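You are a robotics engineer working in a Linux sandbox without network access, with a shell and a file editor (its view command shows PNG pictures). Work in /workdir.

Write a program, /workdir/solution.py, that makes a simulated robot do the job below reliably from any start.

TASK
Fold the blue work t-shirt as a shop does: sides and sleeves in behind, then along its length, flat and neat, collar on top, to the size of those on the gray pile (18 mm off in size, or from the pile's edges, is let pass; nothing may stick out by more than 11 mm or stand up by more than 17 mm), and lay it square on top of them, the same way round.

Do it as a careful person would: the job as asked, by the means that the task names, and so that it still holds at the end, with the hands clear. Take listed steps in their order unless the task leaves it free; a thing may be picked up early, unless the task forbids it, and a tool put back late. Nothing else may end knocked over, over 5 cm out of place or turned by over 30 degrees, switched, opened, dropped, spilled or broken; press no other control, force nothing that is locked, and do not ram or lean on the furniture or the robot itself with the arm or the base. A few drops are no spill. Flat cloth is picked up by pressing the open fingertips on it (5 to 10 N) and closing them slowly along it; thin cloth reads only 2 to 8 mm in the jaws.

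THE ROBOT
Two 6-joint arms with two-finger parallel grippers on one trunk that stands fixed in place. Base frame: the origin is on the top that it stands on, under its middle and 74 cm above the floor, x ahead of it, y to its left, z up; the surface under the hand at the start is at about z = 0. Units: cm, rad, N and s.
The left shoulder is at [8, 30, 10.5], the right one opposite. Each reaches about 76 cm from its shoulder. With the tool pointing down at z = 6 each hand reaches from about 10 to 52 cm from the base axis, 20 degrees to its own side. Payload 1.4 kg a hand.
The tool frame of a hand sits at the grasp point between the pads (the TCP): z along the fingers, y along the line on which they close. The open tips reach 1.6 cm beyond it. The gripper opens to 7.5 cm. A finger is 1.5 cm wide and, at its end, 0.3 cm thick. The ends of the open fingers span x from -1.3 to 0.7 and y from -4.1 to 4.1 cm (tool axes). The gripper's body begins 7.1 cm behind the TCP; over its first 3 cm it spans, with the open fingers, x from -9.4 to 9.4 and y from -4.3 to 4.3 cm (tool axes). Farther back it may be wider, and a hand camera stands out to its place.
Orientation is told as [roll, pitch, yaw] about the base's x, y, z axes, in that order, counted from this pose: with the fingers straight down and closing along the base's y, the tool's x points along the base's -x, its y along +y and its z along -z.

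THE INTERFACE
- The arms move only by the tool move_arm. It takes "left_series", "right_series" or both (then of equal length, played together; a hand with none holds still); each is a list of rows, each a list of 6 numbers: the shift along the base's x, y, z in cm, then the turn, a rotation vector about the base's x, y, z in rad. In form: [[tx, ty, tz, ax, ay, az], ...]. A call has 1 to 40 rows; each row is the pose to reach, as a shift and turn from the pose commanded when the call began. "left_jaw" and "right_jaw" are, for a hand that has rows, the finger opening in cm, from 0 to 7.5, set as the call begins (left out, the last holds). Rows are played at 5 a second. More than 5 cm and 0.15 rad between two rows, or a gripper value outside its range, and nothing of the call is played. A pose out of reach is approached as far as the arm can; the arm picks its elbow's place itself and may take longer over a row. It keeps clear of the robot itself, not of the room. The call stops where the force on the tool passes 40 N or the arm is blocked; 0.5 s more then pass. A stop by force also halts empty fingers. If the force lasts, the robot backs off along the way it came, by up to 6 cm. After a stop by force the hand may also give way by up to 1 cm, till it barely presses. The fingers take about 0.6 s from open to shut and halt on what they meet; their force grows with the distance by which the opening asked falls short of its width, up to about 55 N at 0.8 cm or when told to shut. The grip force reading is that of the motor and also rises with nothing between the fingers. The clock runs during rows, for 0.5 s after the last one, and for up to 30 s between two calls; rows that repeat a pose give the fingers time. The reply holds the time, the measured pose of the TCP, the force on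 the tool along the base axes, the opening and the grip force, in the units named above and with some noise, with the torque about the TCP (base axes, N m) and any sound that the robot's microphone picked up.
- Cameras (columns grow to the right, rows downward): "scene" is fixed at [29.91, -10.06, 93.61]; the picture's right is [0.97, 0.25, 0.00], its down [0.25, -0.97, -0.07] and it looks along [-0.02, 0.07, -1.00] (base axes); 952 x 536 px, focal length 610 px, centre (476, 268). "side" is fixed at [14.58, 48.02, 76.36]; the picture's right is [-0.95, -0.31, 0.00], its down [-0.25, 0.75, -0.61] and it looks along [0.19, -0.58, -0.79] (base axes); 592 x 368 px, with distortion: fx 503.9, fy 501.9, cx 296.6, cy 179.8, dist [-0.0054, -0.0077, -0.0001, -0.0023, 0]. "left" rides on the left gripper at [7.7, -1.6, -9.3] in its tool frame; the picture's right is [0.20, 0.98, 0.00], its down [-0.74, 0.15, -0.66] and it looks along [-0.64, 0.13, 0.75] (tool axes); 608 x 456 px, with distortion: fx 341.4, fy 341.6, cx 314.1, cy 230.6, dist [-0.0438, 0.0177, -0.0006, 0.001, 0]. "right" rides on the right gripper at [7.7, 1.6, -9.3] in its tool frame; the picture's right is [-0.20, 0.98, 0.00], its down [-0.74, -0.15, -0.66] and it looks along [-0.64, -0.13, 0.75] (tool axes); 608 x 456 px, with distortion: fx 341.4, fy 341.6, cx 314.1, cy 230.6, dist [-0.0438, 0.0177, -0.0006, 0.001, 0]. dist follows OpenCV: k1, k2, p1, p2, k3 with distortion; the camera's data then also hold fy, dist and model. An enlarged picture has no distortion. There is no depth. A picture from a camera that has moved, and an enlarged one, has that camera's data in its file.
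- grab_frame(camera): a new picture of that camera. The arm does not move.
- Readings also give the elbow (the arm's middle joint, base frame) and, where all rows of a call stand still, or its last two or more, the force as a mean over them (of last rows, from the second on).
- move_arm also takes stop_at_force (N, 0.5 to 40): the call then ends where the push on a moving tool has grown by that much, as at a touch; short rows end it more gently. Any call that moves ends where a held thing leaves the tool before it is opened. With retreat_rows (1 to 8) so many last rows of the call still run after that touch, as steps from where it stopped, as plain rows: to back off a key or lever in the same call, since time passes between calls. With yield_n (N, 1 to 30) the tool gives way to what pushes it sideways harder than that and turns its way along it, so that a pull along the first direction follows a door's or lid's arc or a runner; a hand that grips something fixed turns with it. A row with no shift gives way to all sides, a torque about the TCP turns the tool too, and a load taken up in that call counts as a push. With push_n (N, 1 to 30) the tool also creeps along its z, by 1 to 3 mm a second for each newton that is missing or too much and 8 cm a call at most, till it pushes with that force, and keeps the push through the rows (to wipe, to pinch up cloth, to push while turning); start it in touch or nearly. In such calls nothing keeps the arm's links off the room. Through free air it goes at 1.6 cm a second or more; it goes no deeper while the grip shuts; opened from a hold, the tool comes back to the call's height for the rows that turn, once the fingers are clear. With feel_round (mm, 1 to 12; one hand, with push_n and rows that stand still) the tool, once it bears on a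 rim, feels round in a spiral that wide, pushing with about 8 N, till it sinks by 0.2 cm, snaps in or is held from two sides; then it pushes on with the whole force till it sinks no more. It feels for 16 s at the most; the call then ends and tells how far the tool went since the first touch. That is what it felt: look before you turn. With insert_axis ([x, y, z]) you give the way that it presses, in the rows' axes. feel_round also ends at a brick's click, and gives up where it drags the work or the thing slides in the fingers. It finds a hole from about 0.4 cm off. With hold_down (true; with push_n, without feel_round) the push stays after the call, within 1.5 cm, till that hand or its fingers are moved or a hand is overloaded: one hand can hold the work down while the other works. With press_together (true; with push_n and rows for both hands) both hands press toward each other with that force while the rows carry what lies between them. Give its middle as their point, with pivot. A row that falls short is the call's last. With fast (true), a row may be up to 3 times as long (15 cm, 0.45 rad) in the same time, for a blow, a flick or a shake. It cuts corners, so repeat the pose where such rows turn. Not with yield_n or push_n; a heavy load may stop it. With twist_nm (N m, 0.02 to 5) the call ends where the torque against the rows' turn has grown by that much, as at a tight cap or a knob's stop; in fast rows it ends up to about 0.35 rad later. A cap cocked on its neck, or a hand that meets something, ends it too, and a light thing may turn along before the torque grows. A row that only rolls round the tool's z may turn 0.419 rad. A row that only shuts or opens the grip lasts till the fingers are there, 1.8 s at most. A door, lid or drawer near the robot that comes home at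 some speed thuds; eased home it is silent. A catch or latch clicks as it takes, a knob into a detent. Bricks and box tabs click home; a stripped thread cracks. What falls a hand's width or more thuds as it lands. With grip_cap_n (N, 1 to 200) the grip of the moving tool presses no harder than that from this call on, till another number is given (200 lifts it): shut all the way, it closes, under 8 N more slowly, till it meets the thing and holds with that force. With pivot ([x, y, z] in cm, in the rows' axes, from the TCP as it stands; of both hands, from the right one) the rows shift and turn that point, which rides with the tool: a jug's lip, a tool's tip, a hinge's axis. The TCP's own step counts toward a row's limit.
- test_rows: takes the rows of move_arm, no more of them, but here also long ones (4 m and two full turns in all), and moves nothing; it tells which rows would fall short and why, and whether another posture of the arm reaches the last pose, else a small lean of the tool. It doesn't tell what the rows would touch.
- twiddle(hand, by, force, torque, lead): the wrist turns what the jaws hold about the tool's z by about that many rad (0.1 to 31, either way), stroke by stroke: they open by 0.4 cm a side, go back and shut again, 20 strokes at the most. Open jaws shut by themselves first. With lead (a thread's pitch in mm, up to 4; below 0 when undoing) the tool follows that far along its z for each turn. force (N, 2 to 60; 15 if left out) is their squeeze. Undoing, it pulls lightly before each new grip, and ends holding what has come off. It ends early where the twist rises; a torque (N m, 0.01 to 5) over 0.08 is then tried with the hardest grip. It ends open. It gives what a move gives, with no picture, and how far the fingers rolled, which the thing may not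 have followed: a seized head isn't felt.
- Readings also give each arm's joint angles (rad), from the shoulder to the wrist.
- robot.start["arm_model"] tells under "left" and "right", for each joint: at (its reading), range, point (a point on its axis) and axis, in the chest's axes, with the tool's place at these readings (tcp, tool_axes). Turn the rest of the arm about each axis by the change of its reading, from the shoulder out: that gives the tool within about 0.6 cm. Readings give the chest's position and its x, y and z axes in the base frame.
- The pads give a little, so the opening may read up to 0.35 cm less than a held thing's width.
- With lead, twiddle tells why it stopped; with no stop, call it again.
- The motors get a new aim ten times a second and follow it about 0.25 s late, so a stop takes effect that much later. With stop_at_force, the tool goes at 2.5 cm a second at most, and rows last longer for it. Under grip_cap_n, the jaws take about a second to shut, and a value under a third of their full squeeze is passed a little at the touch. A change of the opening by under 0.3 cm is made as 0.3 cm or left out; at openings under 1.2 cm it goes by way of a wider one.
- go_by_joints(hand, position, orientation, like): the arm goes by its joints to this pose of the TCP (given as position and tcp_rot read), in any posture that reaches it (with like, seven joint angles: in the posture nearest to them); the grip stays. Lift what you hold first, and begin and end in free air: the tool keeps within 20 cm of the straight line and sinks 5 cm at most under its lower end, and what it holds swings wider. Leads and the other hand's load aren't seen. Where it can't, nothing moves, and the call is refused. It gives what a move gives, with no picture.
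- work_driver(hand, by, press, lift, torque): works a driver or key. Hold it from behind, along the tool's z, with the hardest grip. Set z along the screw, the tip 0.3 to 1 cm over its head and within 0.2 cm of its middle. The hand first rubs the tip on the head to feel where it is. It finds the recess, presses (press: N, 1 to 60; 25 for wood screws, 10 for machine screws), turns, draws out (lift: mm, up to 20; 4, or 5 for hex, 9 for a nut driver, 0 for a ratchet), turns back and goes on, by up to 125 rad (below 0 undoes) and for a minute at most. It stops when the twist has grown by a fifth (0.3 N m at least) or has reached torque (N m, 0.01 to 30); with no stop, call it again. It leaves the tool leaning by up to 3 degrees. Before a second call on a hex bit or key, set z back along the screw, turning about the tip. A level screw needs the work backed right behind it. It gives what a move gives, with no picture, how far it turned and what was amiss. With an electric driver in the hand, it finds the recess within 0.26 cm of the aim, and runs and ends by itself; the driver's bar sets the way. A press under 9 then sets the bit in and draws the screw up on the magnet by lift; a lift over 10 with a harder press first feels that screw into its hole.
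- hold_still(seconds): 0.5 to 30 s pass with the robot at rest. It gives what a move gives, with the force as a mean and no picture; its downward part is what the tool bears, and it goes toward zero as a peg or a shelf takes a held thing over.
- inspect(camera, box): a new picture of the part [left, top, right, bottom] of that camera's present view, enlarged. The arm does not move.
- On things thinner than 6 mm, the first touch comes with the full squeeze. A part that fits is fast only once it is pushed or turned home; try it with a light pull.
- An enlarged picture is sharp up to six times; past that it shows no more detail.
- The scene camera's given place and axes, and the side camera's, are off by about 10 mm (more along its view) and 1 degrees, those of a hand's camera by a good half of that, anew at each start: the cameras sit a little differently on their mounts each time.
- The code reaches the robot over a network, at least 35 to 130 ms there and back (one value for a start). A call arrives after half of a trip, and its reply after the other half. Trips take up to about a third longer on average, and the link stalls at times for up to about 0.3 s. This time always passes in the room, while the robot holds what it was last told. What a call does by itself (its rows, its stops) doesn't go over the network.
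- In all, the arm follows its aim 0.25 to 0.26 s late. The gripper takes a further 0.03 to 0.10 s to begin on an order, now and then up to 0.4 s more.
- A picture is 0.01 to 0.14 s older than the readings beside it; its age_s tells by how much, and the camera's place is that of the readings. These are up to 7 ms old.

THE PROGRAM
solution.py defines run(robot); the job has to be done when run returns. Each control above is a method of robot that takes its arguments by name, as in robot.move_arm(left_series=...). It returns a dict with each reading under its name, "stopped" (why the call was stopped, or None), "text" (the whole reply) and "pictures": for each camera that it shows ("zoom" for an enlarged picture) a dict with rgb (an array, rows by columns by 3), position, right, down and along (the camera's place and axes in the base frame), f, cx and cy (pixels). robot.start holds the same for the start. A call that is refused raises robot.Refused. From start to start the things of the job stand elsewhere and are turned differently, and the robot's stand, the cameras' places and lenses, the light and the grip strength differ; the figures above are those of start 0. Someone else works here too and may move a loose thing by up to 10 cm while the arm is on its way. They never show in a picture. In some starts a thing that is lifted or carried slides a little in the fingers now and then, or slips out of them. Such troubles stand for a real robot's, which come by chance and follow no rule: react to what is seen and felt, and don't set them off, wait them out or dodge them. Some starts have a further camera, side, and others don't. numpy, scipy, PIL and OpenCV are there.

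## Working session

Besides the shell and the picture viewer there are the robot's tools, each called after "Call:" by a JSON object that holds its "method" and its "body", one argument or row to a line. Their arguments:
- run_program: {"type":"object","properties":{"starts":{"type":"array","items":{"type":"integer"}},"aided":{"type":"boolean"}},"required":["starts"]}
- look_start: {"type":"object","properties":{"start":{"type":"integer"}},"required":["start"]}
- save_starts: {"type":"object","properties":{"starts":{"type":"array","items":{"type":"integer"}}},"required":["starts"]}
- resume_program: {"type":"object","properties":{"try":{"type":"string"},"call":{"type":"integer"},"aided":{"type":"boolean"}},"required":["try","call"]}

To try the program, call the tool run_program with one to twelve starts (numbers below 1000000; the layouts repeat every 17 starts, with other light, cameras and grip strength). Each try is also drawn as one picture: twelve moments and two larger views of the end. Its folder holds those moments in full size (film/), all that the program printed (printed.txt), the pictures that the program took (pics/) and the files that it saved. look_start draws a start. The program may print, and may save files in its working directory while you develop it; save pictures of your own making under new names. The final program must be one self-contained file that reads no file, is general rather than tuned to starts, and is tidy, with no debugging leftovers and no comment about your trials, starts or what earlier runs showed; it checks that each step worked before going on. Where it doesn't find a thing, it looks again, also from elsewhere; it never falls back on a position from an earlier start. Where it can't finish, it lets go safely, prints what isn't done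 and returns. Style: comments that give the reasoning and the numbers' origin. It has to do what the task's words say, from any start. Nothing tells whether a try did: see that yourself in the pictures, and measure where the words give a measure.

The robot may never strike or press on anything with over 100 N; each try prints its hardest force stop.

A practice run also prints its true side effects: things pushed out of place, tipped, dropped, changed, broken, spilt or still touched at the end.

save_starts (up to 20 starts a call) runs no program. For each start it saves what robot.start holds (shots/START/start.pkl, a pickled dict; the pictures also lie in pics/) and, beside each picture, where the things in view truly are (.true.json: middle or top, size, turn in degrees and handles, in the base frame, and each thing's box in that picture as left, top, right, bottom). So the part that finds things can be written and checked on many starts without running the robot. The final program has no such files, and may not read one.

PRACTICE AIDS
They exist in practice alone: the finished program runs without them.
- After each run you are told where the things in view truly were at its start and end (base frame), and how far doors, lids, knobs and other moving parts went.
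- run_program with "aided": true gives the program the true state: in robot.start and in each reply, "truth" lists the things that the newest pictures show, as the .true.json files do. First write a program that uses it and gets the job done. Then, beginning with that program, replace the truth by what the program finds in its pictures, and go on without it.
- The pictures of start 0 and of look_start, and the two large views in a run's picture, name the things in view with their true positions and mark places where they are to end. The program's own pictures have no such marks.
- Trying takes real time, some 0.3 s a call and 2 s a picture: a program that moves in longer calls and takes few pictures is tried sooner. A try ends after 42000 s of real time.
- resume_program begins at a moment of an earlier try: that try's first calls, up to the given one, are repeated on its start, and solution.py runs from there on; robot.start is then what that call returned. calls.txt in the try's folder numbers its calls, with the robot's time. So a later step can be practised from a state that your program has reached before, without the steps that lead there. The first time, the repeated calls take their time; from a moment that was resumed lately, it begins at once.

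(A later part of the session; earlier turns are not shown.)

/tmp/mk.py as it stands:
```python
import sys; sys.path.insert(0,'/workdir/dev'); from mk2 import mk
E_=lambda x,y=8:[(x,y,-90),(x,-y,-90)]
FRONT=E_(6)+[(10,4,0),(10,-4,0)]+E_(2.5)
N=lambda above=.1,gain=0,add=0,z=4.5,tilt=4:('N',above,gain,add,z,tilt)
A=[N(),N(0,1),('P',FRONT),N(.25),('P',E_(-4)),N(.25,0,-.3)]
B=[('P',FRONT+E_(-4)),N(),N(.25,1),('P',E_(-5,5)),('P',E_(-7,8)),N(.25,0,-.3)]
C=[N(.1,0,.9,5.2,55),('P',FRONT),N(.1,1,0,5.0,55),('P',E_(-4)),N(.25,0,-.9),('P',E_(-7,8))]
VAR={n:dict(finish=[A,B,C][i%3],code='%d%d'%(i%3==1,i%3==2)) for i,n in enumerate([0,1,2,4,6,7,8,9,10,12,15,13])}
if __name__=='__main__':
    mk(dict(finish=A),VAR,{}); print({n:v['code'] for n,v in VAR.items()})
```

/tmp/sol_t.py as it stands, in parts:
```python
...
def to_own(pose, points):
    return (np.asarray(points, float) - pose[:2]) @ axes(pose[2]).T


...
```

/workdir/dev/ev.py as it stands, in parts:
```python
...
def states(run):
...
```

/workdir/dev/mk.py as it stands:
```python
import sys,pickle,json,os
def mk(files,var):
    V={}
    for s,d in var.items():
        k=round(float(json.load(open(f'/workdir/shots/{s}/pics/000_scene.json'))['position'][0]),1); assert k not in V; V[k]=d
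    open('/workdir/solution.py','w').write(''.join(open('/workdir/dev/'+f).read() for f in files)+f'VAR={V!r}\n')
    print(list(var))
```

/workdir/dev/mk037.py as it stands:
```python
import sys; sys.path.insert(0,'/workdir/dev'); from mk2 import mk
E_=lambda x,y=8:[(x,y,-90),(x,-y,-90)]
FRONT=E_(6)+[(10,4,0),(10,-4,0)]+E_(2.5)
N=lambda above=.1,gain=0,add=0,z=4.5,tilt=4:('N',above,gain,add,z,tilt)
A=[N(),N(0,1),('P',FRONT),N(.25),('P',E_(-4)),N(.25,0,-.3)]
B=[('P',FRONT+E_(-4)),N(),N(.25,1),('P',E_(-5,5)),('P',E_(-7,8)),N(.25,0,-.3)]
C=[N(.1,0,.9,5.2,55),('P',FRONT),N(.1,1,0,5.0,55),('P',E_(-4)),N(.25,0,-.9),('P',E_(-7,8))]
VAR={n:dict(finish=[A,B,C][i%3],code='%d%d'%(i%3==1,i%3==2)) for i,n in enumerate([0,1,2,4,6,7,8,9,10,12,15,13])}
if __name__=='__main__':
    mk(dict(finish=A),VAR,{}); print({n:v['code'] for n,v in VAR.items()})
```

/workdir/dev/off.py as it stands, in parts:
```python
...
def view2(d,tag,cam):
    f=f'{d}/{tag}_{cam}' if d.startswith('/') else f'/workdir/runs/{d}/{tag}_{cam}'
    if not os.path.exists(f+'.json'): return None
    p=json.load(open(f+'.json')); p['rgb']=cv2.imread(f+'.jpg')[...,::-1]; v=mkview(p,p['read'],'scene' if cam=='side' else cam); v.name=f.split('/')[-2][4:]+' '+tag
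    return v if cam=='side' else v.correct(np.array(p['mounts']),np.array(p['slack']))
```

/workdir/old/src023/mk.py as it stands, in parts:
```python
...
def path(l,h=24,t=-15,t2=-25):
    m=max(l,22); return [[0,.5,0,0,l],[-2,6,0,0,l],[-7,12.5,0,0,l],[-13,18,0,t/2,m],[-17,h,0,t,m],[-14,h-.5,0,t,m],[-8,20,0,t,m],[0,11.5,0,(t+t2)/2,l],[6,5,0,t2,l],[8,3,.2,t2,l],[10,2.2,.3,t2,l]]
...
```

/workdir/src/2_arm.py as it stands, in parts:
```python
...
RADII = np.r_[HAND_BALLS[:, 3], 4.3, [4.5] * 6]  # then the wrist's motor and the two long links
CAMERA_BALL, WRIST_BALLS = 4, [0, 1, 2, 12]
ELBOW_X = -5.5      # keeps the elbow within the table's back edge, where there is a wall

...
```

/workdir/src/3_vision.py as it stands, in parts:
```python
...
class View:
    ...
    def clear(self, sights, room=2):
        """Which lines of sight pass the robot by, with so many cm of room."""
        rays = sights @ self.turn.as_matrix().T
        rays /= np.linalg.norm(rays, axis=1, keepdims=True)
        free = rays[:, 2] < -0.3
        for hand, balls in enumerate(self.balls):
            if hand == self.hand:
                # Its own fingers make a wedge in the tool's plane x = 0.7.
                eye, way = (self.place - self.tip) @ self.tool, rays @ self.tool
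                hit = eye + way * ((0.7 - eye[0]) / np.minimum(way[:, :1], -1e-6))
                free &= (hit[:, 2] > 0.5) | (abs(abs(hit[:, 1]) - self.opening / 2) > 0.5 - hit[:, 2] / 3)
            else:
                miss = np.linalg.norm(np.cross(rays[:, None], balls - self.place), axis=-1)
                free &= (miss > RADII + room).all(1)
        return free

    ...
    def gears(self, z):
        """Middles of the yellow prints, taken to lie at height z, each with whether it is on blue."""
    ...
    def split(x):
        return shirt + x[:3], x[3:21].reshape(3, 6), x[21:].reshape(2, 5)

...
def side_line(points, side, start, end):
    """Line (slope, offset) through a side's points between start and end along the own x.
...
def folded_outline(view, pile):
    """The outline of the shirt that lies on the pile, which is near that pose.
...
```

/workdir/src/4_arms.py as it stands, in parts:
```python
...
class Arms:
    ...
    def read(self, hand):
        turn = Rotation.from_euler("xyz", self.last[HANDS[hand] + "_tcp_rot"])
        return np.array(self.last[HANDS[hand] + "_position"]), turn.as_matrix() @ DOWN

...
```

View /tmp/m.png

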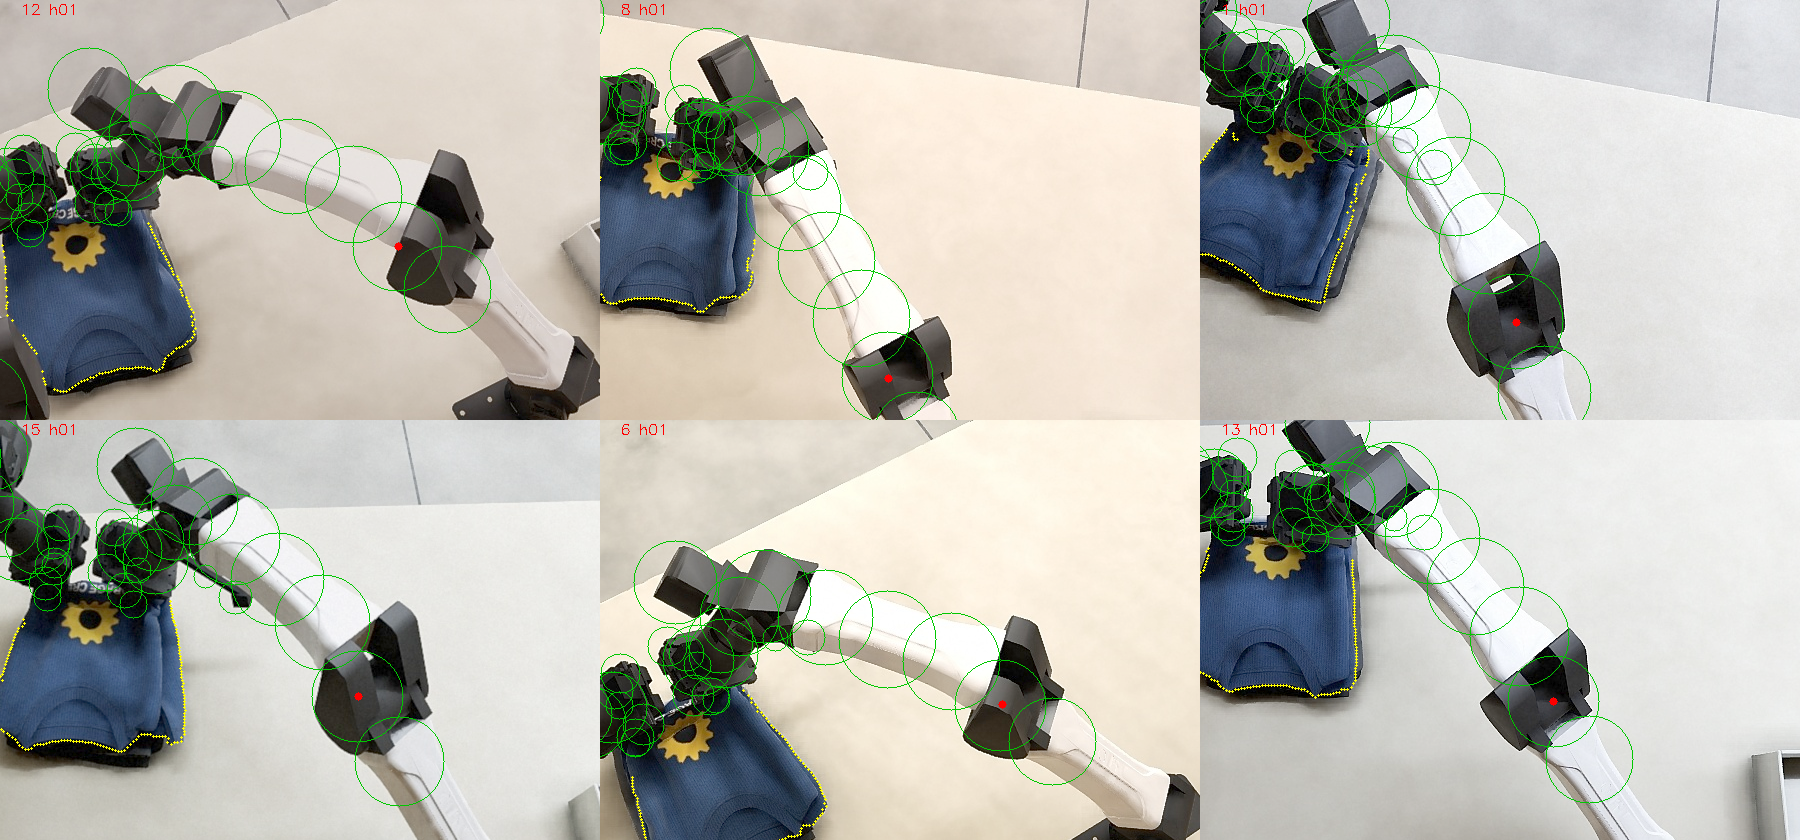

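```bash
cd /workdir; cp -r src old/src037; cp /tmp/mk.py dev/mk037.py; python3 - <<'EOF'
import re
p='src/2_arm.py'; s=open(p).read()
s=s.replace("CAMERA_BALL, WRIST_BALLS = 4, [0, 1, 2, 12]\n","CAMERA_BALL, WRIST_BALLS, ELBOW_BALL = 4, [0, 1, 2, 12], 14\nHIDING = RADII + 3 * (np.arange(len(RADII)) == ELBOW_BALL)    # the elbow's housing has wide corners\n")
open(p,'w').write(s)
p='src/3_vision.py'; s=open(p).read()
s=s.replace("(miss > RADII + room)","(miss > HIDING + room)")
open(p,'w').write(s)
EOF
grep -n "clear(" src/*.py; cat dev/ev.py | head -50
cat > dev/inhand.py <<'EOF'
# inhand.py RUN... : last in-hand picture against the released shirt
exec(open('/workdir/dev/off.py').read())
sys.path.insert(0,'/workdir/dev'); from ev import states
R=[]
for r in sys.argv[1:]:
  for run in sorted(glob.glob(f'/workdir/runs/{r}_start*'),key=lambda r:int(r.split('start')[1])):
    S=states(run); hs=sorted(t for t in S if t[0]=='h' and os.path.exists(f'{run}/{t}_scene.json'))
    if not hs or 'e01' not in S: continue
    v=view2(run,hs[-1],'scene'); e=view2(run,'e01','scene')
    if v is None or e is None: continue
    up=S['e01'][1]; P=to_own(up,folded_outline(v,up)); Q=to_own(up,folded_outline(e,up))
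    nan=np.full(2,np.nan); f=lambda l: nan if l is None else l
    g=[to_own(up,np.array(m)) for m,b in v.gears(7.0) if b]; g=g[0] if g else nan
    ge=[to_own(up,np.array(m)) for m,b in e.gears(6.5) if b]; ge=ge[0] if ge else nan
    span=[np.ptp(np.r_[0,0] if not len(X) else X) for s in (1,-1) for X in [P[(P[:,0]>-9)&(P[:,0]<5)&(P[:,1]*s>6),0]]]
    F=Q[(Q[:,0]>6)&(abs(Q[:,1])<7)]; fl=np.polyfit(F[:,1],F[:,0],1)
    row=np.r_[int(r),int(run.split('start')[1]),len(hs),f(side_line(P,1,-9,5)),f(side_line(P,-1,-9,5)),span,g,f(side_line(Q,1,-9,9)),f(side_line(Q,-1,-9,9)),fl,ge]
    R.append(row); print(row)
np.save('/tmp/inhand.npy',R)
EOF
timeout 550 python3 dev/inhand.py 033 034 035 036 037
```

```text
src/3_vision.py:79:    def clear(self, sights, room=2):
src/3_vision.py:119:            unhidden = np.where(on_table, self.clear(sights, 0), self.clear(sights))
src/3_vision.py:217:        outermost = view.clear(sights)
src/5_job.py:82:        now = now[before.clear(before.sights_to(now, floor))]
# ev.py RUN [tag] : blue against the true pile
import re,sys,glob,json,numpy as np
np.set_printoptions(suppress=True,precision=1,linewidth=220,sign=' ',floatmode='fixed')
def frame(a): return np.array([[np.cos(a),np.sin(a)],[-np.sin(a),np.cos(a)]])
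def states(run):
    up=lo=None;out={};last=None
    for l in open(run+'/log.txt'):
        m=re.match(r'  TRUTH (\w+) \d+ (.*)',l)
        if m: last=m[1]; out[last]=[json.loads(m[2]),up,lo]
        m=re.match(r'  PILE (\w+) (\[.*\]) (.*)',l)
        if m:
            c=json.loads(m[2]); p=np.r_[c[:2],np.radians(float(m[3]))]
            if c[2]>2: up=p
            else: lo=p
            if m[1]==last: out[last][1:]=up,lo
    return out
if __name__=='__main__':
  for run in sorted(glob.glob(f'/workdir/runs/{sys.argv[1]}_start*'),key=lambda r:int(r.split('start')[1])):
    S=states(run)
    for tag in S:
        if not re.match(sys.argv[2] if len(sys.argv)>2 else 'z01',tag): continue
        t,up,lo=S[tag]; F=frame(up[2]); C=(np.array(t['corners'])[:,:2]-up[:2])@F.T; O=(np.array(t['own_corners'])[:2,:2]-up[:2])@F.T; n=(np.array(t['neck'][:2])-up[:2])@F.T
        C=C[np.lexsort((-np.sign(C[:,1]),np.sign(C[:,0])))]; M=np.sign(C); L=C-C.mean(0); a=np.degrees(np.arctan2((M[:,0]*L[:,1]-M[:,1]*L[:,0]).sum(),(M*L).sum()))
        h=[s for s in S.values() if s[1] is not None and s[2] is not None][0]
        print('%3s'%run.split('start')[1],tag,'sh',C[0],C[1],'fold',C[2],C[3],'neck',n,'hem',O[:,0],'c',(np.array(t['centre'][:2])-up[:2])@F.T,'a %4.1f'%a,'top',t['top_z'],'| home %.1f %.1f %3.0f'%(np.linalg.norm(up[:2]-h[1][:2]),np.linalg.norm(lo[:2]-h[2][:2]),np.degrees(up[2]-h[1][2])),'lo',(lo[:2]-up[:2])@F.T,'%.0f'%np.degrees(lo[2]-up[2]))
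[ 33.0   0.0   2.0  -0.1  11.3   0.2 -10.1  13.0   7.9   5.2   0.3  -0.1  11.3   0.1 -10.2  -0.0  10.6   5.2   0.2]
[33.0  1.0  2.0 -0.1 11.8  0.1 -9.7 13.6 13.3  4.5  1.4 -0.1 11.9  0.1 -9.7 -0.2 10.9  4.5  1.4]
[ 33.0   2.0   2.0   nan   nan   0.1 -10.5   0.0  11.5   3.9  -0.0  -0.2  10.3   0.1 -10.5   0.2  10.4   4.0  -0.2]
[33.0  3.0  1.0 -0.1 10.5  0.2 -9.4 13.6 13.4  6.0  1.1 -0.1 10.6  0.2 -9.4 -0.1 12.2  6.0  0.9]
[ 33.0   4.0   2.0  -0.1   9.2   0.2 -10.0  12.7  13.4   3.2   1.0  -0.0   9.5   0.2 -10.1  -0.0  10.7   3.4   0.5]
[33.0  5.0  1.0  nan  nan  0.1 -9.7  2.7 13.9  5.9  0.9 -0.2 10.9  0.2 -9.7  0.0 12.9  6.0  0.8]
[ 33.0   7.0   1.0  -0.2   9.7   0.1  -9.8  11.6  13.8   4.4  -0.5  -0.1  10.0   0.1 -10.1   0.1  11.3   4.3  -0.5]
[ 33.0   8.0   1.0  -0.1   9.7   0.1 -12.0  13.2   9.8   5.6  -0.6  -0.1   9.7   0.1 -11.9   0.1  12.6   5.3  -0.7]
[ 33.0  10.0   1.0  -0.2   9.5   0.1 -11.2  12.8   8.9   6.2  -1.2  -0.2   9.6   0.1 -11.4   0.0  12.7   6.1  -1.4]
[ 33.0  12.0   1.0  -0.2   9.3   0.3 -10.9   9.0  13.3   4.0  -0.2  -0.1   9.3   0.2 -11.1   0.1  11.0   4.3  -0.2]
[ 33.0  13.0   2.0  -0.2  11.1   0.1 -10.9  13.6  13.9   4.0   1.2  -0.1  11.4   0.1 -10.9  -0.1  10.8   4.1   1.2]
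[33.0 14.0  1.0 -0.1 10.5  0.1 -9.9 12.0  7.3  4.4  0.4 -0.1 10.5  0.1 -9.9  0.0 11.3  4.3  0.3]
[34.0  0.0  1.0 -0.1 11.4  nan  nan 11.7  3.0  4.3  2.2 -0.1 11.4  0.1 -7.9  0.1 11.2  4.5  2.1]
[34.0  1.0  2.0 -0.2 11.5  0.2 -9.0 13.8 13.4  4.1  1.5 -0.1 11.8  0.2 -9.1 -0.1 10.6  4.3  1.4]
[ 34.0   2.0   1.0   nan   nan   0.1 -10.6   8.6  11.5   3.5  -0.7  -0.2   9.9   0.1 -10.6   0.2  10.1   3.8  -0.6]
[ 34.0   3.0   1.0  -0.1  10.8   0.1 -10.5  13.8  10.0   5.9   1.1  -0.1  10.8   0.1 -10.3  -0.1  11.6   5.9   1.1]
[ 34.0   4.0   2.0  -0.1  10.0   0.2 -10.0  13.2  14.0   3.2   0.7  -0.1  10.0   0.1 -10.2  -0.0  10.0   3.7   0.6]
[ 34.0   5.0   1.0  -0.1  10.5   0.1  -9.9   7.9  13.6   5.9   0.4  -0.1  10.5   0.1 -10.0  -0.1  12.3   6.0   0.3]
[ 34.0   7.0   2.0  -0.2   9.2   0.2 -10.2  12.7  13.5   4.7  -0.2  -0.2   9.5   0.1 -10.3  -0.1  11.7   4.6  -0.6]
[ 34.0   8.0   2.0  -0.2   9.2   0.2 -11.0  12.8   8.3   5.2  -1.0  -0.1   9.3   0.1 -11.4   0.0  12.3   5.0  -1.0]
[ 34.0  10.0   2.0  -0.2   9.8   0.1 -11.1  10.9   6.7   5.4  -1.0  -0.2   9.7   0.1 -11.3   0.0  12.2   5.1  -1.4]
[ 34.0  12.0   1.0  -0.1  10.5   0.2 -11.0   5.9  13.2   4.1  -0.1  -0.1  10.3   0.2 -11.0   0.1  11.3   4.4  -0.1]
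[34.0 13.0  2.0 -0.3 14.7  nan  nan 13.0  0.0  4.1  4.6 -0.2 15.1  nan  nan  0.3 10.5  4.3  4.8]
[ 34.0  14.0   1.0  -0.1  10.2   0.1 -10.1  11.7   7.0   4.5   0.1  -0.1  10.3   0.1 -10.1   0.0  11.6   4.3   0.0]
[35.0  0.0  2.0 -0.2 11.1  0.2 -9.7 13.7  7.5  4.8  0.1 -0.2 11.2  0.1 -9.8  0.0  9.7  4.7  0.1]
[35.0  1.0  2.0 -0.1 11.8  0.1 -8.9 13.5 13.6  4.9  2.2 -0.1 11.8  0.1 -8.9 -0.1 10.9  5.2  2.0]
[ 35.0   2.0   1.0   nan   nan   0.2 -10.1   0.0  11.3   nan   nan  -0.1   9.7   0.1 -10.3   0.0   9.6   4.4  -1.2]
[ 35.0   3.0   2.0  -0.1  10.9   0.1 -10.1  13.1  11.1   6.1   0.9  -0.0  11.0   0.2 -10.0   0.1  11.7   6.3   0.8]
[ 35.0   4.0   2.0  -0.1  10.3   0.3 -10.6  11.5  13.7   3.3   1.0  -0.1  10.3   0.3 -10.7   0.0   9.6   3.8   0.9]
[35.0  5.0  1.0 -0.2 11.0  0.2 -9.6  5.3 12.9  6.1  0.9 -0.1 11.1  0.2 -9.6 -0.0 12.1  6.7  0.5]
[ 35.0   6.0   1.0  -0.3   9.8   0.2 -10.0   6.3  13.5   5.7   0.2  -0.2   9.7   0.1 -10.0   0.0  11.3   5.7   0.2]
[ 35.0   8.0   2.0  -0.1  10.3   0.2 -11.2  11.7  10.5   5.2   0.5  -0.1  10.3   0.2 -11.2  -0.0  10.7   5.1   0.5]
[ 35.0  10.0   2.0  -0.3   9.7   nan   nan  12.2   3.7   3.8  -1.8  -0.3   9.7   0.0 -10.6   0.1   9.3   4.0  -2.0]
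[35.0 12.0  1.0 -0.2  9.5  0.1 -9.4  6.5 13.4  4.5  0.5 -0.2  9.6  0.1 -9.5 -0.0 10.6  5.2  0.1]
[35.0 13.0  1.0 -0.2 10.9  0.1 -9.7 12.5 13.5  4.0  0.8 -0.1 11.0  0.1 -9.7 -0.1 10.2  4.2  0.9]
[35.0 14.0  1.0 -0.1 10.9  0.2 -8.7 13.2 11.7  4.6  0.6 -0.1 11.1  0.1 -8.8 -0.0 10.2  5.1  0.3]
[36.0  0.0  1.0 -0.1 11.5  nan  nan 13.2  2.2  4.7  1.1 -0.1 11.5  0.0 -9.1  0.0 10.5  5.5  0.7]
[36.0  1.0  2.0 -0.2 11.1  0.1 -9.3 13.5 13.3  4.9  0.9 -0.1 11.3  0.1 -9.4 -0.0 10.8  5.3  0.8]
[ 36.0   2.0   1.0   nan   nan   0.1 -10.3   0.5  11.5   3.6  -0.0  -0.2  10.6   0.1 -10.3   0.0  10.0   4.7  -0.2]
[36.0  4.0  1.0 -0.2 11.0  0.1 -8.7 10.3 13.8  2.4  1.1 -0.2 11.1  0.1 -8.8  0.2  8.9  2.9  1.2]
[ 36.0   6.0   1.0  -0.2   8.5   0.2 -10.9  12.5  13.3   5.4  -0.3  -0.1   8.7   0.1 -11.0   0.0  11.4   5.6  -0.5]
[ 36.0   7.0   1.0  -0.2  10.6   0.2 -10.9  13.5  13.6   4.6   0.1  -0.2  10.8   0.2 -11.0   0.1  10.7   4.7   0.0]
[ 36.0   8.0   2.0   0.0  10.5   0.3 -10.9  10.0   7.2   3.9   1.0  -0.0  10.4   0.3 -10.9  -0.1   9.5   3.8   0.9]
[ 36.0   9.0   2.0  -0.1  10.5   nan   nan  12.2   0.0   5.0  -0.2  -0.1  10.5   0.1 -11.5   0.1  11.0   5.6  -0.4]
[ 36.0  10.0   2.0  -0.2  10.4   0.1 -10.8  11.8   6.3   5.5  -0.1  -0.1  10.4   0.2 -10.6  -0.1  10.8   5.5  -0.4]
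[ 36.0  12.0   1.0  -0.2   9.1   0.3 -10.1   9.1  12.9   4.8   0.1  -0.1   9.3   0.2 -10.4  -0.0  11.2   5.6   0.1]
[36.0 13.0  2.0 -0.1 11.5  0.2 -9.6 13.2 13.5  4.0  2.3 -0.1 11.6  0.2 -9.6 -0.0  9.6  3.9  2.2]
[ 36.0  15.0   1.0  -0.2   9.7   0.1 -11.3  13.7  13.7   5.4  -0.8  -0.2   9.8   0.1 -11.3   0.1  11.7   5.7  -0.8]
[37.0  0.0  1.0 -0.2 11.2  0.1 -9.6 13.4  5.9  5.2  0.6 -0.2 11.3  0.1 -9.8  0.0 10.4  5.8  0.3]
[37.0  1.0  2.0 -0.2 10.9  0.1 -9.8 12.9 13.5  4.1  0.9 -0.1 11.1  0.1 -9.7 -0.1 10.1  4.3  1.0]
[ 37.0   2.0   1.0   nan   nan   0.2 -10.6   1.4  11.4   4.2   0.4  -0.2  10.7   0.2 -10.6   0.0  10.0   4.8  -0.1]
[37.0  4.0  1.0 -0.2 10.8  0.1 -9.9 10.9 13.5  3.0  1.3 -0.1 11.0  0.1 -9.9  0.1  8.6  3.3  1.4]
[ 37.0   6.0   2.0  -0.2   9.2   0.2  -9.9  10.6  13.9   4.5   0.5  -0.1   9.5   0.2 -10.0   0.0  10.6   4.6   0.4]
[ 37.0   7.0   1.0  -0.1   9.7   0.2 -10.7  13.2  13.7   4.6   0.0  -0.1   9.9   0.2 -10.8   0.0  11.1   4.9   0.1]
[ 37.0   8.0   2.0   0.0  10.6   0.0 -11.5  12.7   6.7   4.8   1.7   0.0  10.8   0.2 -10.9  -0.2  10.7   4.7   1.6]
[ 37.0   9.0   1.0  -0.1  10.7   nan   nan  12.5   3.3   5.5   0.7  -0.1  10.7   0.1 -10.0   0.0  11.5   5.8   0.5]
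[ 37.0  10.0   1.0  -0.2   9.5   0.1 -10.7  11.9   8.3   6.1  -1.3  -0.2   9.5   0.1 -10.9   0.1  11.2   6.1  -1.6]
[ 37.0  12.0   2.0   nan   nan   0.1 -10.7   4.1  13.6   5.0  -0.9  -0.2   9.4   0.0 -10.9   0.2  11.3   5.1  -1.0]
[37.0 13.0  1.0 -0.2 11.2  0.1 -8.5 13.4 12.8  4.3  1.4 -0.2 11.3  0.1 -8.5 -0.0 10.2  4.6  1.2]
[ 37.0  15.0   2.0  -0.1  10.7   0.2 -11.8  13.7  13.6   4.9   0.8  -0.1  10.8   0.2 -11.8  -0.1  10.7   5.1   0.8]
```

```bash
cd /workdir; cat dev/debug.py; cat dev/mk2.py; cat src/1_base.py src/4_arms.py
```

```text
# ================================================================ practice hooks
import json, time, sys, traceback
np.set_printoptions(suppress=True, precision=2, linewidth=220)
V = dict(DEFAULT)
STAGE = ['s', 0]; T0 = time.time(); CALLS = [0]; LASTPILE = {}
def log(*a):
    with open('log.txt', 'a') as f: print(*a, file=f)
def snap(arms, *cams):
    for c in cams:
        try: arms.robot.grab_frame(camera=c)
        except arms.robot.Refused: pass
class Spy:
    def __init__(s, r): s.r = r; s.start = s.last = r.start; s.Refused = r.Refused; s.arms = None; s.moved = True
    def move_arm(s, **a):
        o = s.last = s.r.move_arm(**a); CALLS[0] += 1; s.moved = True; return o
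    def grab_frame(s, camera):
        if camera == 'side' and 'side' not in s.start['pictures'] and not RESUME: raise s.Refused('none')
        o = s.r.grab_frame(camera=camera); CALLS[0] += 1; p = o['pictures'][camera]
        STAGE[1] += s.moved; s.moved = False; tag = '%s%02d' % tuple(STAGE)
        cv2.imwrite(f'{tag}_{camera}.jpg', p['rgb'][..., ::-1], [1, 95])
        json.dump({**{k: np.asarray(v).tolist() for k, v in p.items() if k != 'rgb'}, 'truth': o.get('truth'), 'mounts': s.arms.mounts.tolist(), 'slack': s.arms.slack.tolist(),
                   'read': {k: np.asarray(v).tolist() for k, v in s.last.items() if k.startswith(('left', 'right'))}}, open(f'{tag}_{camera}.json', 'w'))
        for t in o.get('truth') or []:
            if 'blue' in t['name'] and camera == 'scene': log('  TRUTH', tag, CALLS[0], json.dumps({k: v for k, v in t.items() if k not in ('box', 'name')}))
            if 'gray' in t['name'] and LASTPILE.get(t['centre'][2] > 2) != (t['centre'], t['yaw']):
                LASTPILE[t['centre'][2] > 2] = (t['centre'], t['yaw']); log('  PILE', tag, t['centre'], t['yaw'] - 90)
        return {k: v for k, v in o.items() if k != 'truth'}
_play = Arms.play
def play(self, rows, **kw):
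    self.robot.arms = self; m = margins(np.asarray(rows), self.slack); want = np.array(rows[-1]); ok = _play(self, rows, **kw); o = self.last
    who = '<'.join(f.name for f in traceback.extract_stack()[-2:-5:-1])
    log(f"[{CALLS[0]}] {STAGE[0]} {who} n={len(rows)-1} t={o['t']:.1f} real={time.time()-T0:.0f}", '' if m.min() > 0 else f"!! margin {m.min():.2f} at {np.unravel_index(m.argmin(), m.shape)[0]}:{m.min(0).argmin()}")
    for h, x in enumerate(self.where()):
        if np.ptp(np.asarray(rows)[:, h], axis=0).max() > .05 or HANDS[h] + '_jaw' in kw:
            log('    ', HANDS[h], x[:3], np.degrees(x[3:]).round(), 'err', (x - want[h])[:3], 'F', o[HANDS[h] + '_ft_force'], 'w', o[HANDS[h] + '_gripper_width'])
    extra = [l for l in o['text'].split('\n') if not l.startswith(('left_', 'right_', 't:', 'chest', 'stops so far', 'left joints', 'right joints'))]; extra = [l.replace(' hand out of reach, approached as far as the arm can', '') for l in extra]
    if extra and extra != ['']: log('     !! TEXT', extra)
    return ok
Arms.play = play
def staged(name, letter):
    f = globals()[name]
    def g(*a, **k):
        l = letter(*a) if callable(letter) else letter
        if l != STAGE[0]: STAGE[:] = [l, 0]
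        return f(*a, **k)
    globals()[name] = g
staged('fold_side', lambda arms, side, *a: 'a' if side == FAR else 'b'); staged('fold_onto_pile', 'c'); staged('fetch_pile', 'q'); staged('lift_strip', 'g')
staged('lay_on_pile', 'h'); staged('put_back', 'f')
def hook(name, before=None, after=None):
    f = globals()[name]
    def g(*a, **k):
        if before: before(*a)
        r = f(*a, **k)
        if after: after(r, *a)
        return r
    globals()[name] = g
def dg(p): return None if p is None else np.r_[p[:2], np.degrees(p[2])]
hook('calibrate', after=lambda r, *a: log('cal', r[3], np.degrees(r[2][:, :3]).ravel(), r[2][:, 3:].ravel()))
hook('locate_pile', after=lambda r, *a: log('pile', dg(r)))
hook('beside', after=lambda r, strip, home: log('BESIDE', dg(r), 'strip', dg(strip[0])))
hook('lettering', after=lambda r, v, near, z: log('letters', None if r is None else np.r_[to_own(near, r[:2]), np.degrees(r[2] - near[2])], dg(near)))
hook('lay_on_pile', before=lambda arms, pile: log('LAYON', dg(pile)))
hook('laid_off', after=lambda r, *a: log('OFF', '%s%02d' % tuple(STAGE), r))
hook('follow', after=lambda r, arms, pose, path: path[0][1] > 20 and snap(arms, 'scene'))
def x_nudge(arms, pile, places, reaches, z, tilt):
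    apart = np.array([14, 14])
    way = [(places[0], apart, 9), *((x, half, z) for x, reach in zip(places, reaches) for half in (apart, reach, reach, apart - 1)), (places[-1], apart, 9)]
    way = [over(pile, [[x, left], [x, -right]], h, 0, rad([-tilt, tilt])) for x, (left, right), h in way]
    rows = settle(paced(way, 1.0), [3, 3, 0.6], arms.slack)
    arms.travel(rows[0], **jaws(BOTH, 0)); arms.carry([], rows)
def x_tidy(arms, pile):
    global PATS
    look = lambda: observe(arms, lambda view: outline_on(view, pile), "the shirt on the pile")[0]
    outline = look(); extra = np.zeros((len(NUDGES), 2))
    for step in V['finish']:
        if step[0] == 'N':
            _, above, gain, add, z, tilt = step; out = overhang(outline); active = out > above
            extra += gain * np.clip(out, 0, 1) * active + add
            reaches = HALF_SIZE[1] + np.where(active, -SPRING - extra, np.maximum(out, -1) + 0.8); w = active.any(1)
            if w.any(): x_nudge(arms, pile, NUDGES[w], reaches[w], z, tilt)
        else: PATS = step[1]; pat_flat(arms, pile)
        outline = look()
    overhang(outline)
    return outline
if 'finish' in DEFAULT: tidy = x_tidy
staged('tidy', 'e')
hook('overhang', after=lambda r, *a: log('OVER', '%s%02d' % tuple(STAGE), r.T.ravel()))
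hook('outline_on', after=lambda r, *a: log('JUDGE', None if r is None else edges_off(r)))
hook('put_back', before=lambda arms, *a: snap(arms, 'side'), after=lambda r, *a: log('BACKOK', r))
hook('next_stop', before=lambda pile, home, side: log('BACK', side, to_own(home, pile[:2]), round(np.degrees(pile[2] - home[2]))))
def low_views(arms, pile):
    keep = list(STAGE); STAGE[:] = ['v', 10 * keep[1]]
    for a in (90, 40):
        yaw = rad([-a, a]); arms.travel(arms.reachable(over(pile, -20 * unit(yaw), 2.5, yaw, 0, rad(35))), 11, **jaws(BOTH, 7.5)); snap(arms, 'left', 'right')
    arms.travel(arms.reachable(PARKED[0]), 11); STAGE[:] = keep
_run = run
RESUME = {}
def run(robot):
    spy = Spy(robot)
    V.update(VAR.get(round(float(robot.start['pictures']['scene']['position'][0]), 2), {})); log(V); exec(V.get('all', '') + '\n' + V.get('do', ''), globals())
    try: _run(spy)
    except Exception: log('!! CRASH', traceback.format_exc()); raise
    STAGE[:] = ['z', 0]; snap(spy.arms, 'scene', 'side')
import sys,json,glob,pickle,re,numpy as np
def mk(default,var={},res={}):
    V={};R={}
    for s,d in var.items():
        k=round(float(pickle.load(open(f'/workdir/shots/{s}/start.pkl','rb'))['pictures']['scene']['position'][0]),2); assert k not in V; V[k]=d
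    for run,(code,d) in res.items():
        j=json.load(open(sorted(glob.glob(f'/workdir/runs/{run}/[gpd]0*_scene.json'))[0])); m=re.search(r'PILE \w+ \[([-\d.]+), ([-\d.]+), 3.\d\] ([-\d.]+)',open(f'/workdir/runs/{run}/log.txt').read())
        R[j['position'][0]]=dict(mounts=j['mounts'],slack=j['slack'],pile=[float(m[1]),float(m[2]),float(m[3])*np.pi/180],code=code,V=d)
    open('/workdir/solution.py','w').write(''.join(open(f).read() for f in sorted(glob.glob('/workdir/src/*.py')))+f'\nDEFAULT={default!r}\nVAR={V!r}\nRES={R!r}\n'+open('/workdir/dev/debug.py').read())
    print(list(var),list(res))
"""Fold the blue t-shirt as a shop does, and lay it square on the gray pile.

1. The cameras and hands are calibrated on the spread shirt's outline.
2. Each side, with its sleeve, is folded in behind, which leaves a strip.
3. The strip is turned to point away from the robot, and the pile is slid beside it.
4. The strip is lifted by its middle and laid on the pile, collar on top, and patted flat.
5. The pile is pushed back to where it was.

Lengths are in cm and angles in rad, in the base frame, unless told otherwise.
"""
import cv2
import numpy as np
from scipy.linalg import block_diag
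from scipy.ndimage import map_coordinates
from scipy.spatial.transform import Rotation

HANDS = ("left", "right")
LEFT, RIGHT = 0, 1
rad = np.radians


class GiveUp(Exception):
    """The job cannot go on; the text says why."""


# ---------------------------------------------------------------- plane geometry
# A pose is (x, y, heading).  Its own axes are (along the heading, to the left of it).

def unit(angle):
    return np.stack([np.cos(angle), np.sin(angle)], -1)


def heading(vector):
    return np.arctan2(vector[..., 1], vector[..., 0])


def wrap(angle):
    return (angle + np.pi) % (2 * np.pi) - np.pi


def axes(angle):
    return np.array([unit(angle), unit(angle + np.pi / 2)])


def to_base(pose, points):
    return pose[:2] + np.asarray(points, float) @ axes(pose[2])


def to_own(pose, points):
    return (np.asarray(points, float) - pose[:2]) @ axes(pose[2]).T


def shifted(pose, offset):
    """The pose, moved along its own axes."""
    return np.r_[to_base(pose, offset), pose[2]]


def outside(polygon, points):
    """Distance of each point from an anticlockwise polygon, negative within it."""
    side = np.roll(polygon, -1, 0) - polygon
    reach = points[:, None] - polygon
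    along = np.clip((reach * side).sum(-1) / ((side * side).sum(-1) + 1e-9), 0, 1)
    distance = np.linalg.norm(reach - along[..., None] * side, axis=-1).min(1)
    winding = wrap(np.diff(heading(reach), append=heading(reach[:, :1]))).sum(1)
    return np.where(abs(winding) > np.pi, -distance, distance)


def robust_fit(residuals, spread, widths):
    """Parameters (prior: 0 +- spread) that bring the residuals, in pixels, to zero.

    Each pass ignores what lies well beyond its width, so the fit goes from coarse to fine.
    Neighbouring edge points err together, so six of them count as one.
    """
    spread = np.asarray(spread, float)
    x, eye = np.zeros(len(spread)), np.eye(len(spread))
    for width in widths:
        now = residuals(x * spread)
        slope = np.stack([(residuals((x + 0.01 * e) * spread) - now) * 100 for e in eye], 1)
        weight = 1 / (1 + (now / width) ** 2) ** 2 / width ** 2 / 6
        x -= np.linalg.solve(slope.T @ (weight[:, None] * slope) + eye, slope.T @ (weight * now) + x)
    return x * spread, residuals(x * spread)


# ---------------------------------------------------------------- moving

BOTH = [LEFT, RIGHT]
# Two places beside the work, from which the hands hide none of it.
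PARKED = np.array([[[24, 52, 14, rad(30), 0, 0], [29, -48, 12, rad(10), 0, 0]],
                   [[17, 57, 14, rad(60), 0, 0], [27, -55, 14, rad(-20), 0, 0]]])
EMPTY = 0.12    # a single layer of cloth, doubled by the pinch, reads 0.17 cm


class Arms:
    """Plays rows of states for both hands, and takes pictures."""

    def __init__(self, robot):
        self.robot, self.last = robot, robot.start
        self.sent = [self.read(hand) for hand in BOTH]
        self.learn(np.zeros((3, 6)), np.zeros((2, 5)))

    def learn(self, mounts, slack):
        self.mounts, self.slack = mounts, slack
        self.aim = self.states(self.sent)

    def read(self, hand):
        turn = Rotation.from_euler("xyz", self.last[HANDS[hand] + "_tcp_rot"])
        return np.array(self.last[HANDS[hand] + "_position"]), turn.as_matrix() @ DOWN

    def states(self, poses):
        """The true states that belong to two TCPs with their axes, as the robot counts them."""
        found = []
        for hand, (tcp, frame) in enumerate(poses):
            tip, slack = tcp + TIP * frame[:, 2], self.slack[hand]
            turn = Rotation.from_rotvec(slack_turn(hand, tip, frame, slack)) * Rotation.from_matrix(frame @ DOWN)
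            yaw, tilt, lean = turn.as_euler("ZXY") * [1, 1, -1]
            outward = heading(tip[:2] - FEET[hand])
            found.append(np.r_[tip + np.r_[slack[3:], 0], outward + wrap(yaw - outward), tilt, lean])
        return np.array(found)

    def where(self):
        return self.states([self.read(hand) for hand in BOTH])

    def widths(self):
        return np.array([self.last[name + "_gripper_width"] for name in HANDS])

    def look(self, camera):
        picture = self.robot.grab_frame(camera=camera)["pictures"][camera]
        balls = [arm_shape(hand, state, self.slack[hand])[1] for hand, state in enumerate(self.where())]
        if camera not in HANDS:
            return View(picture, balls).correct(self.mounts, self.slack)
        hand = HANDS.index(camera)
        tcp, frame = self.read(hand)
        view = View(picture, balls, hand, tcp + TIP * frame[:, 2], frame, self.widths()[hand])
        return view.correct(self.mounts, self.slack)

    def play(self, rows, **options):
        """Go through the rows, the first of which stands for the present aim.  False if cut short."""
        rows = np.concatenate([self.aim[None], rows[1:]])
        # A row may be 5 cm and 0.15 rad long; longer ones are divided.
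        frames = tool_axes(rows)
        turns = np.arccos(np.clip(((frames[1:] * frames[:-1]).sum((-1, -2)) - 1) / 2, -1, 1))
        lengths = np.maximum(np.linalg.norm(np.diff(rows[..., :3], axis=0), axis=-1) / 4.7, turns / 0.14)
        parts = 1 + lengths.max(1).astype(int)
        rows = np.concatenate([np.linspace(a, b, n + 1)[1:] for a, b, n in zip(rows, rows[1:], parts)])
        for call in np.array_split(rows, (len(rows) + 39) // 40):
            series, ends = {}, []
            for hand, (start, start_frame) in enumerate(self.sent):
                tcp, frame = command(hand, call[:, hand], self.slack[hand])
                turn = Rotation.from_matrix(frame @ start_frame.T).as_rotvec()
                series[HANDS[hand] + "_series"] = np.c_[tcp - start, turn].round(5).tolist()
                ends.append((tcp[-1], frame[-1]))
            self.last = self.robot.move_arm(**series, **options)
            self.sent, self.aim = ends, call[-1].copy()
            if self.last["stopped"] or "out of reach" in self.last["text"]:
                self.sent, self.aim = [self.read(hand) for hand in BOTH], self.where()
                return False
        return True

    def go(self, goal, step=4.4, **options):
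        count = int(np.linalg.norm((goal - self.aim)[:, :3], axis=1).max() / step) + 2
        return self.play(np.linspace(self.aim, goal, count), **options)

    def at_height(self, hands, z, states=None):
        states = np.array(self.aim if states is None else states)
        states[hands, 2] = z
        return states

    def reachable(self, states):
        return settle([states], [1, 0.3, 0.3], self.slack)[0]

    def steer(self, way, step):
        """Rows from the present aim along the way, within the arms' limits."""
        rows = paced([self.aim, *way], step)
        stiffness = np.tile([1, 0.3, 0.6], (len(rows), 2, 1))
        stiffness[0] = 1e4
        return settle(rows, stiffness, self.slack)

    def travel(self, goal, height=11, **options):
        """Empty hands go straight up, across at least at that height, and down to the goal."""
        for attempt in range(3):
            start, end = (self.at_height(BOTH, np.maximum(s[:, 2], height), s) for s in (self.aim, goal))
            # If they were in each other's way, one goes after the other.
            first = [np.array([start[LEFT], end[RIGHT]]), np.array([end[LEFT], start[RIGHT]])]
            rows = paced([self.aim, start, *first[:attempt][-1:], end, goal], 4.2, 0.11)
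            stiffness = np.full((len(rows), 1, 1), 0.05)
            stiffness[[0, -1]] = 1e4
            self.play(settle(rows, stiffness, self.slack), **options)
            if abs((self.aim - goal) * [1, 1, 1, 8, 8, 8]).max() < 1:
                return
        raise GiveUp("the hands' way is blocked")

    def set_jaws(self, hands, opening):
        self.go(self.aim, grip_cap_n=40, **jaws(hands, opening))
        for _ in range(3):
            if abs(self.widths()[hands] - opening).max() > 1.6:
                self.go(self.aim)

    def press(self, hands, floor, force):
        """Set the fingertips on cloth that lies at about the height floor, with that force.

        Friction spoils the force readings, so the arm's own give is used: it presses with
        225 / r newtons for each cm that its aim lies too deep, r cm from its first axis.
        """
        self.go(self.at_height(hands, floor - 0.7), step=1.7)
        here = self.where()
        depth = here[:, 2] - force * np.linalg.norm(here[:, :2] - FEET, axis=1) / 225
        self.go(self.at_height(hands, depth[hands]))

    def pinch(self, hands, opening, floor, force, thickness):
        """Pinch up cloth from just above it.  A hand that gets too few layers tries again, harder."""
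        for attempt in range(3):
            if attempt:
                self.go(self.at_height(hands, floor + 1))
                self.set_jaws(hands, min(opening + attempt * 0.75, 7.5))
                self.go(self.at_height(hands, floor + 3))
            self.press(hands, floor, force + 1.5 * attempt)
            self.set_jaws(hands, 0)
            hands = [hand for hand in hands if self.widths()[hand] < thickness]
            if not hands:
                return
        if self.widths()[hands].min() < EMPTY:
            raise GiveUp("the fingers get no hold of the cloth")

    def carry(self, hands, rows):
        """Play the rows from the nearest one on, and go on after a stop while those hands hold cloth."""
        for _ in range(4):
            rows = rows[np.linalg.norm((rows - self.aim)[..., :3], axis=(1, 2)).argmin():]
            done = len(rows) < 2 or self.play(rows)
            if np.any(self.widths()[hands] < EMPTY):
                return False
            if done:
                return True
            rows = rows[1:]
        return False

    def let_go(self, opening):
        """Open both hands and draw the fingers out along their own length."""
        self.set_jaws(BOTH, opening)
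        back_off = np.c_[3 * tool_axes(self.aim)[..., 2], np.zeros((2, 3))]
        self.play(self.steer([self.aim - back_off], 3))


def jaws(hands, opening):
    return {HANDS[hand] + "_jaw": opening for hand in hands}
```

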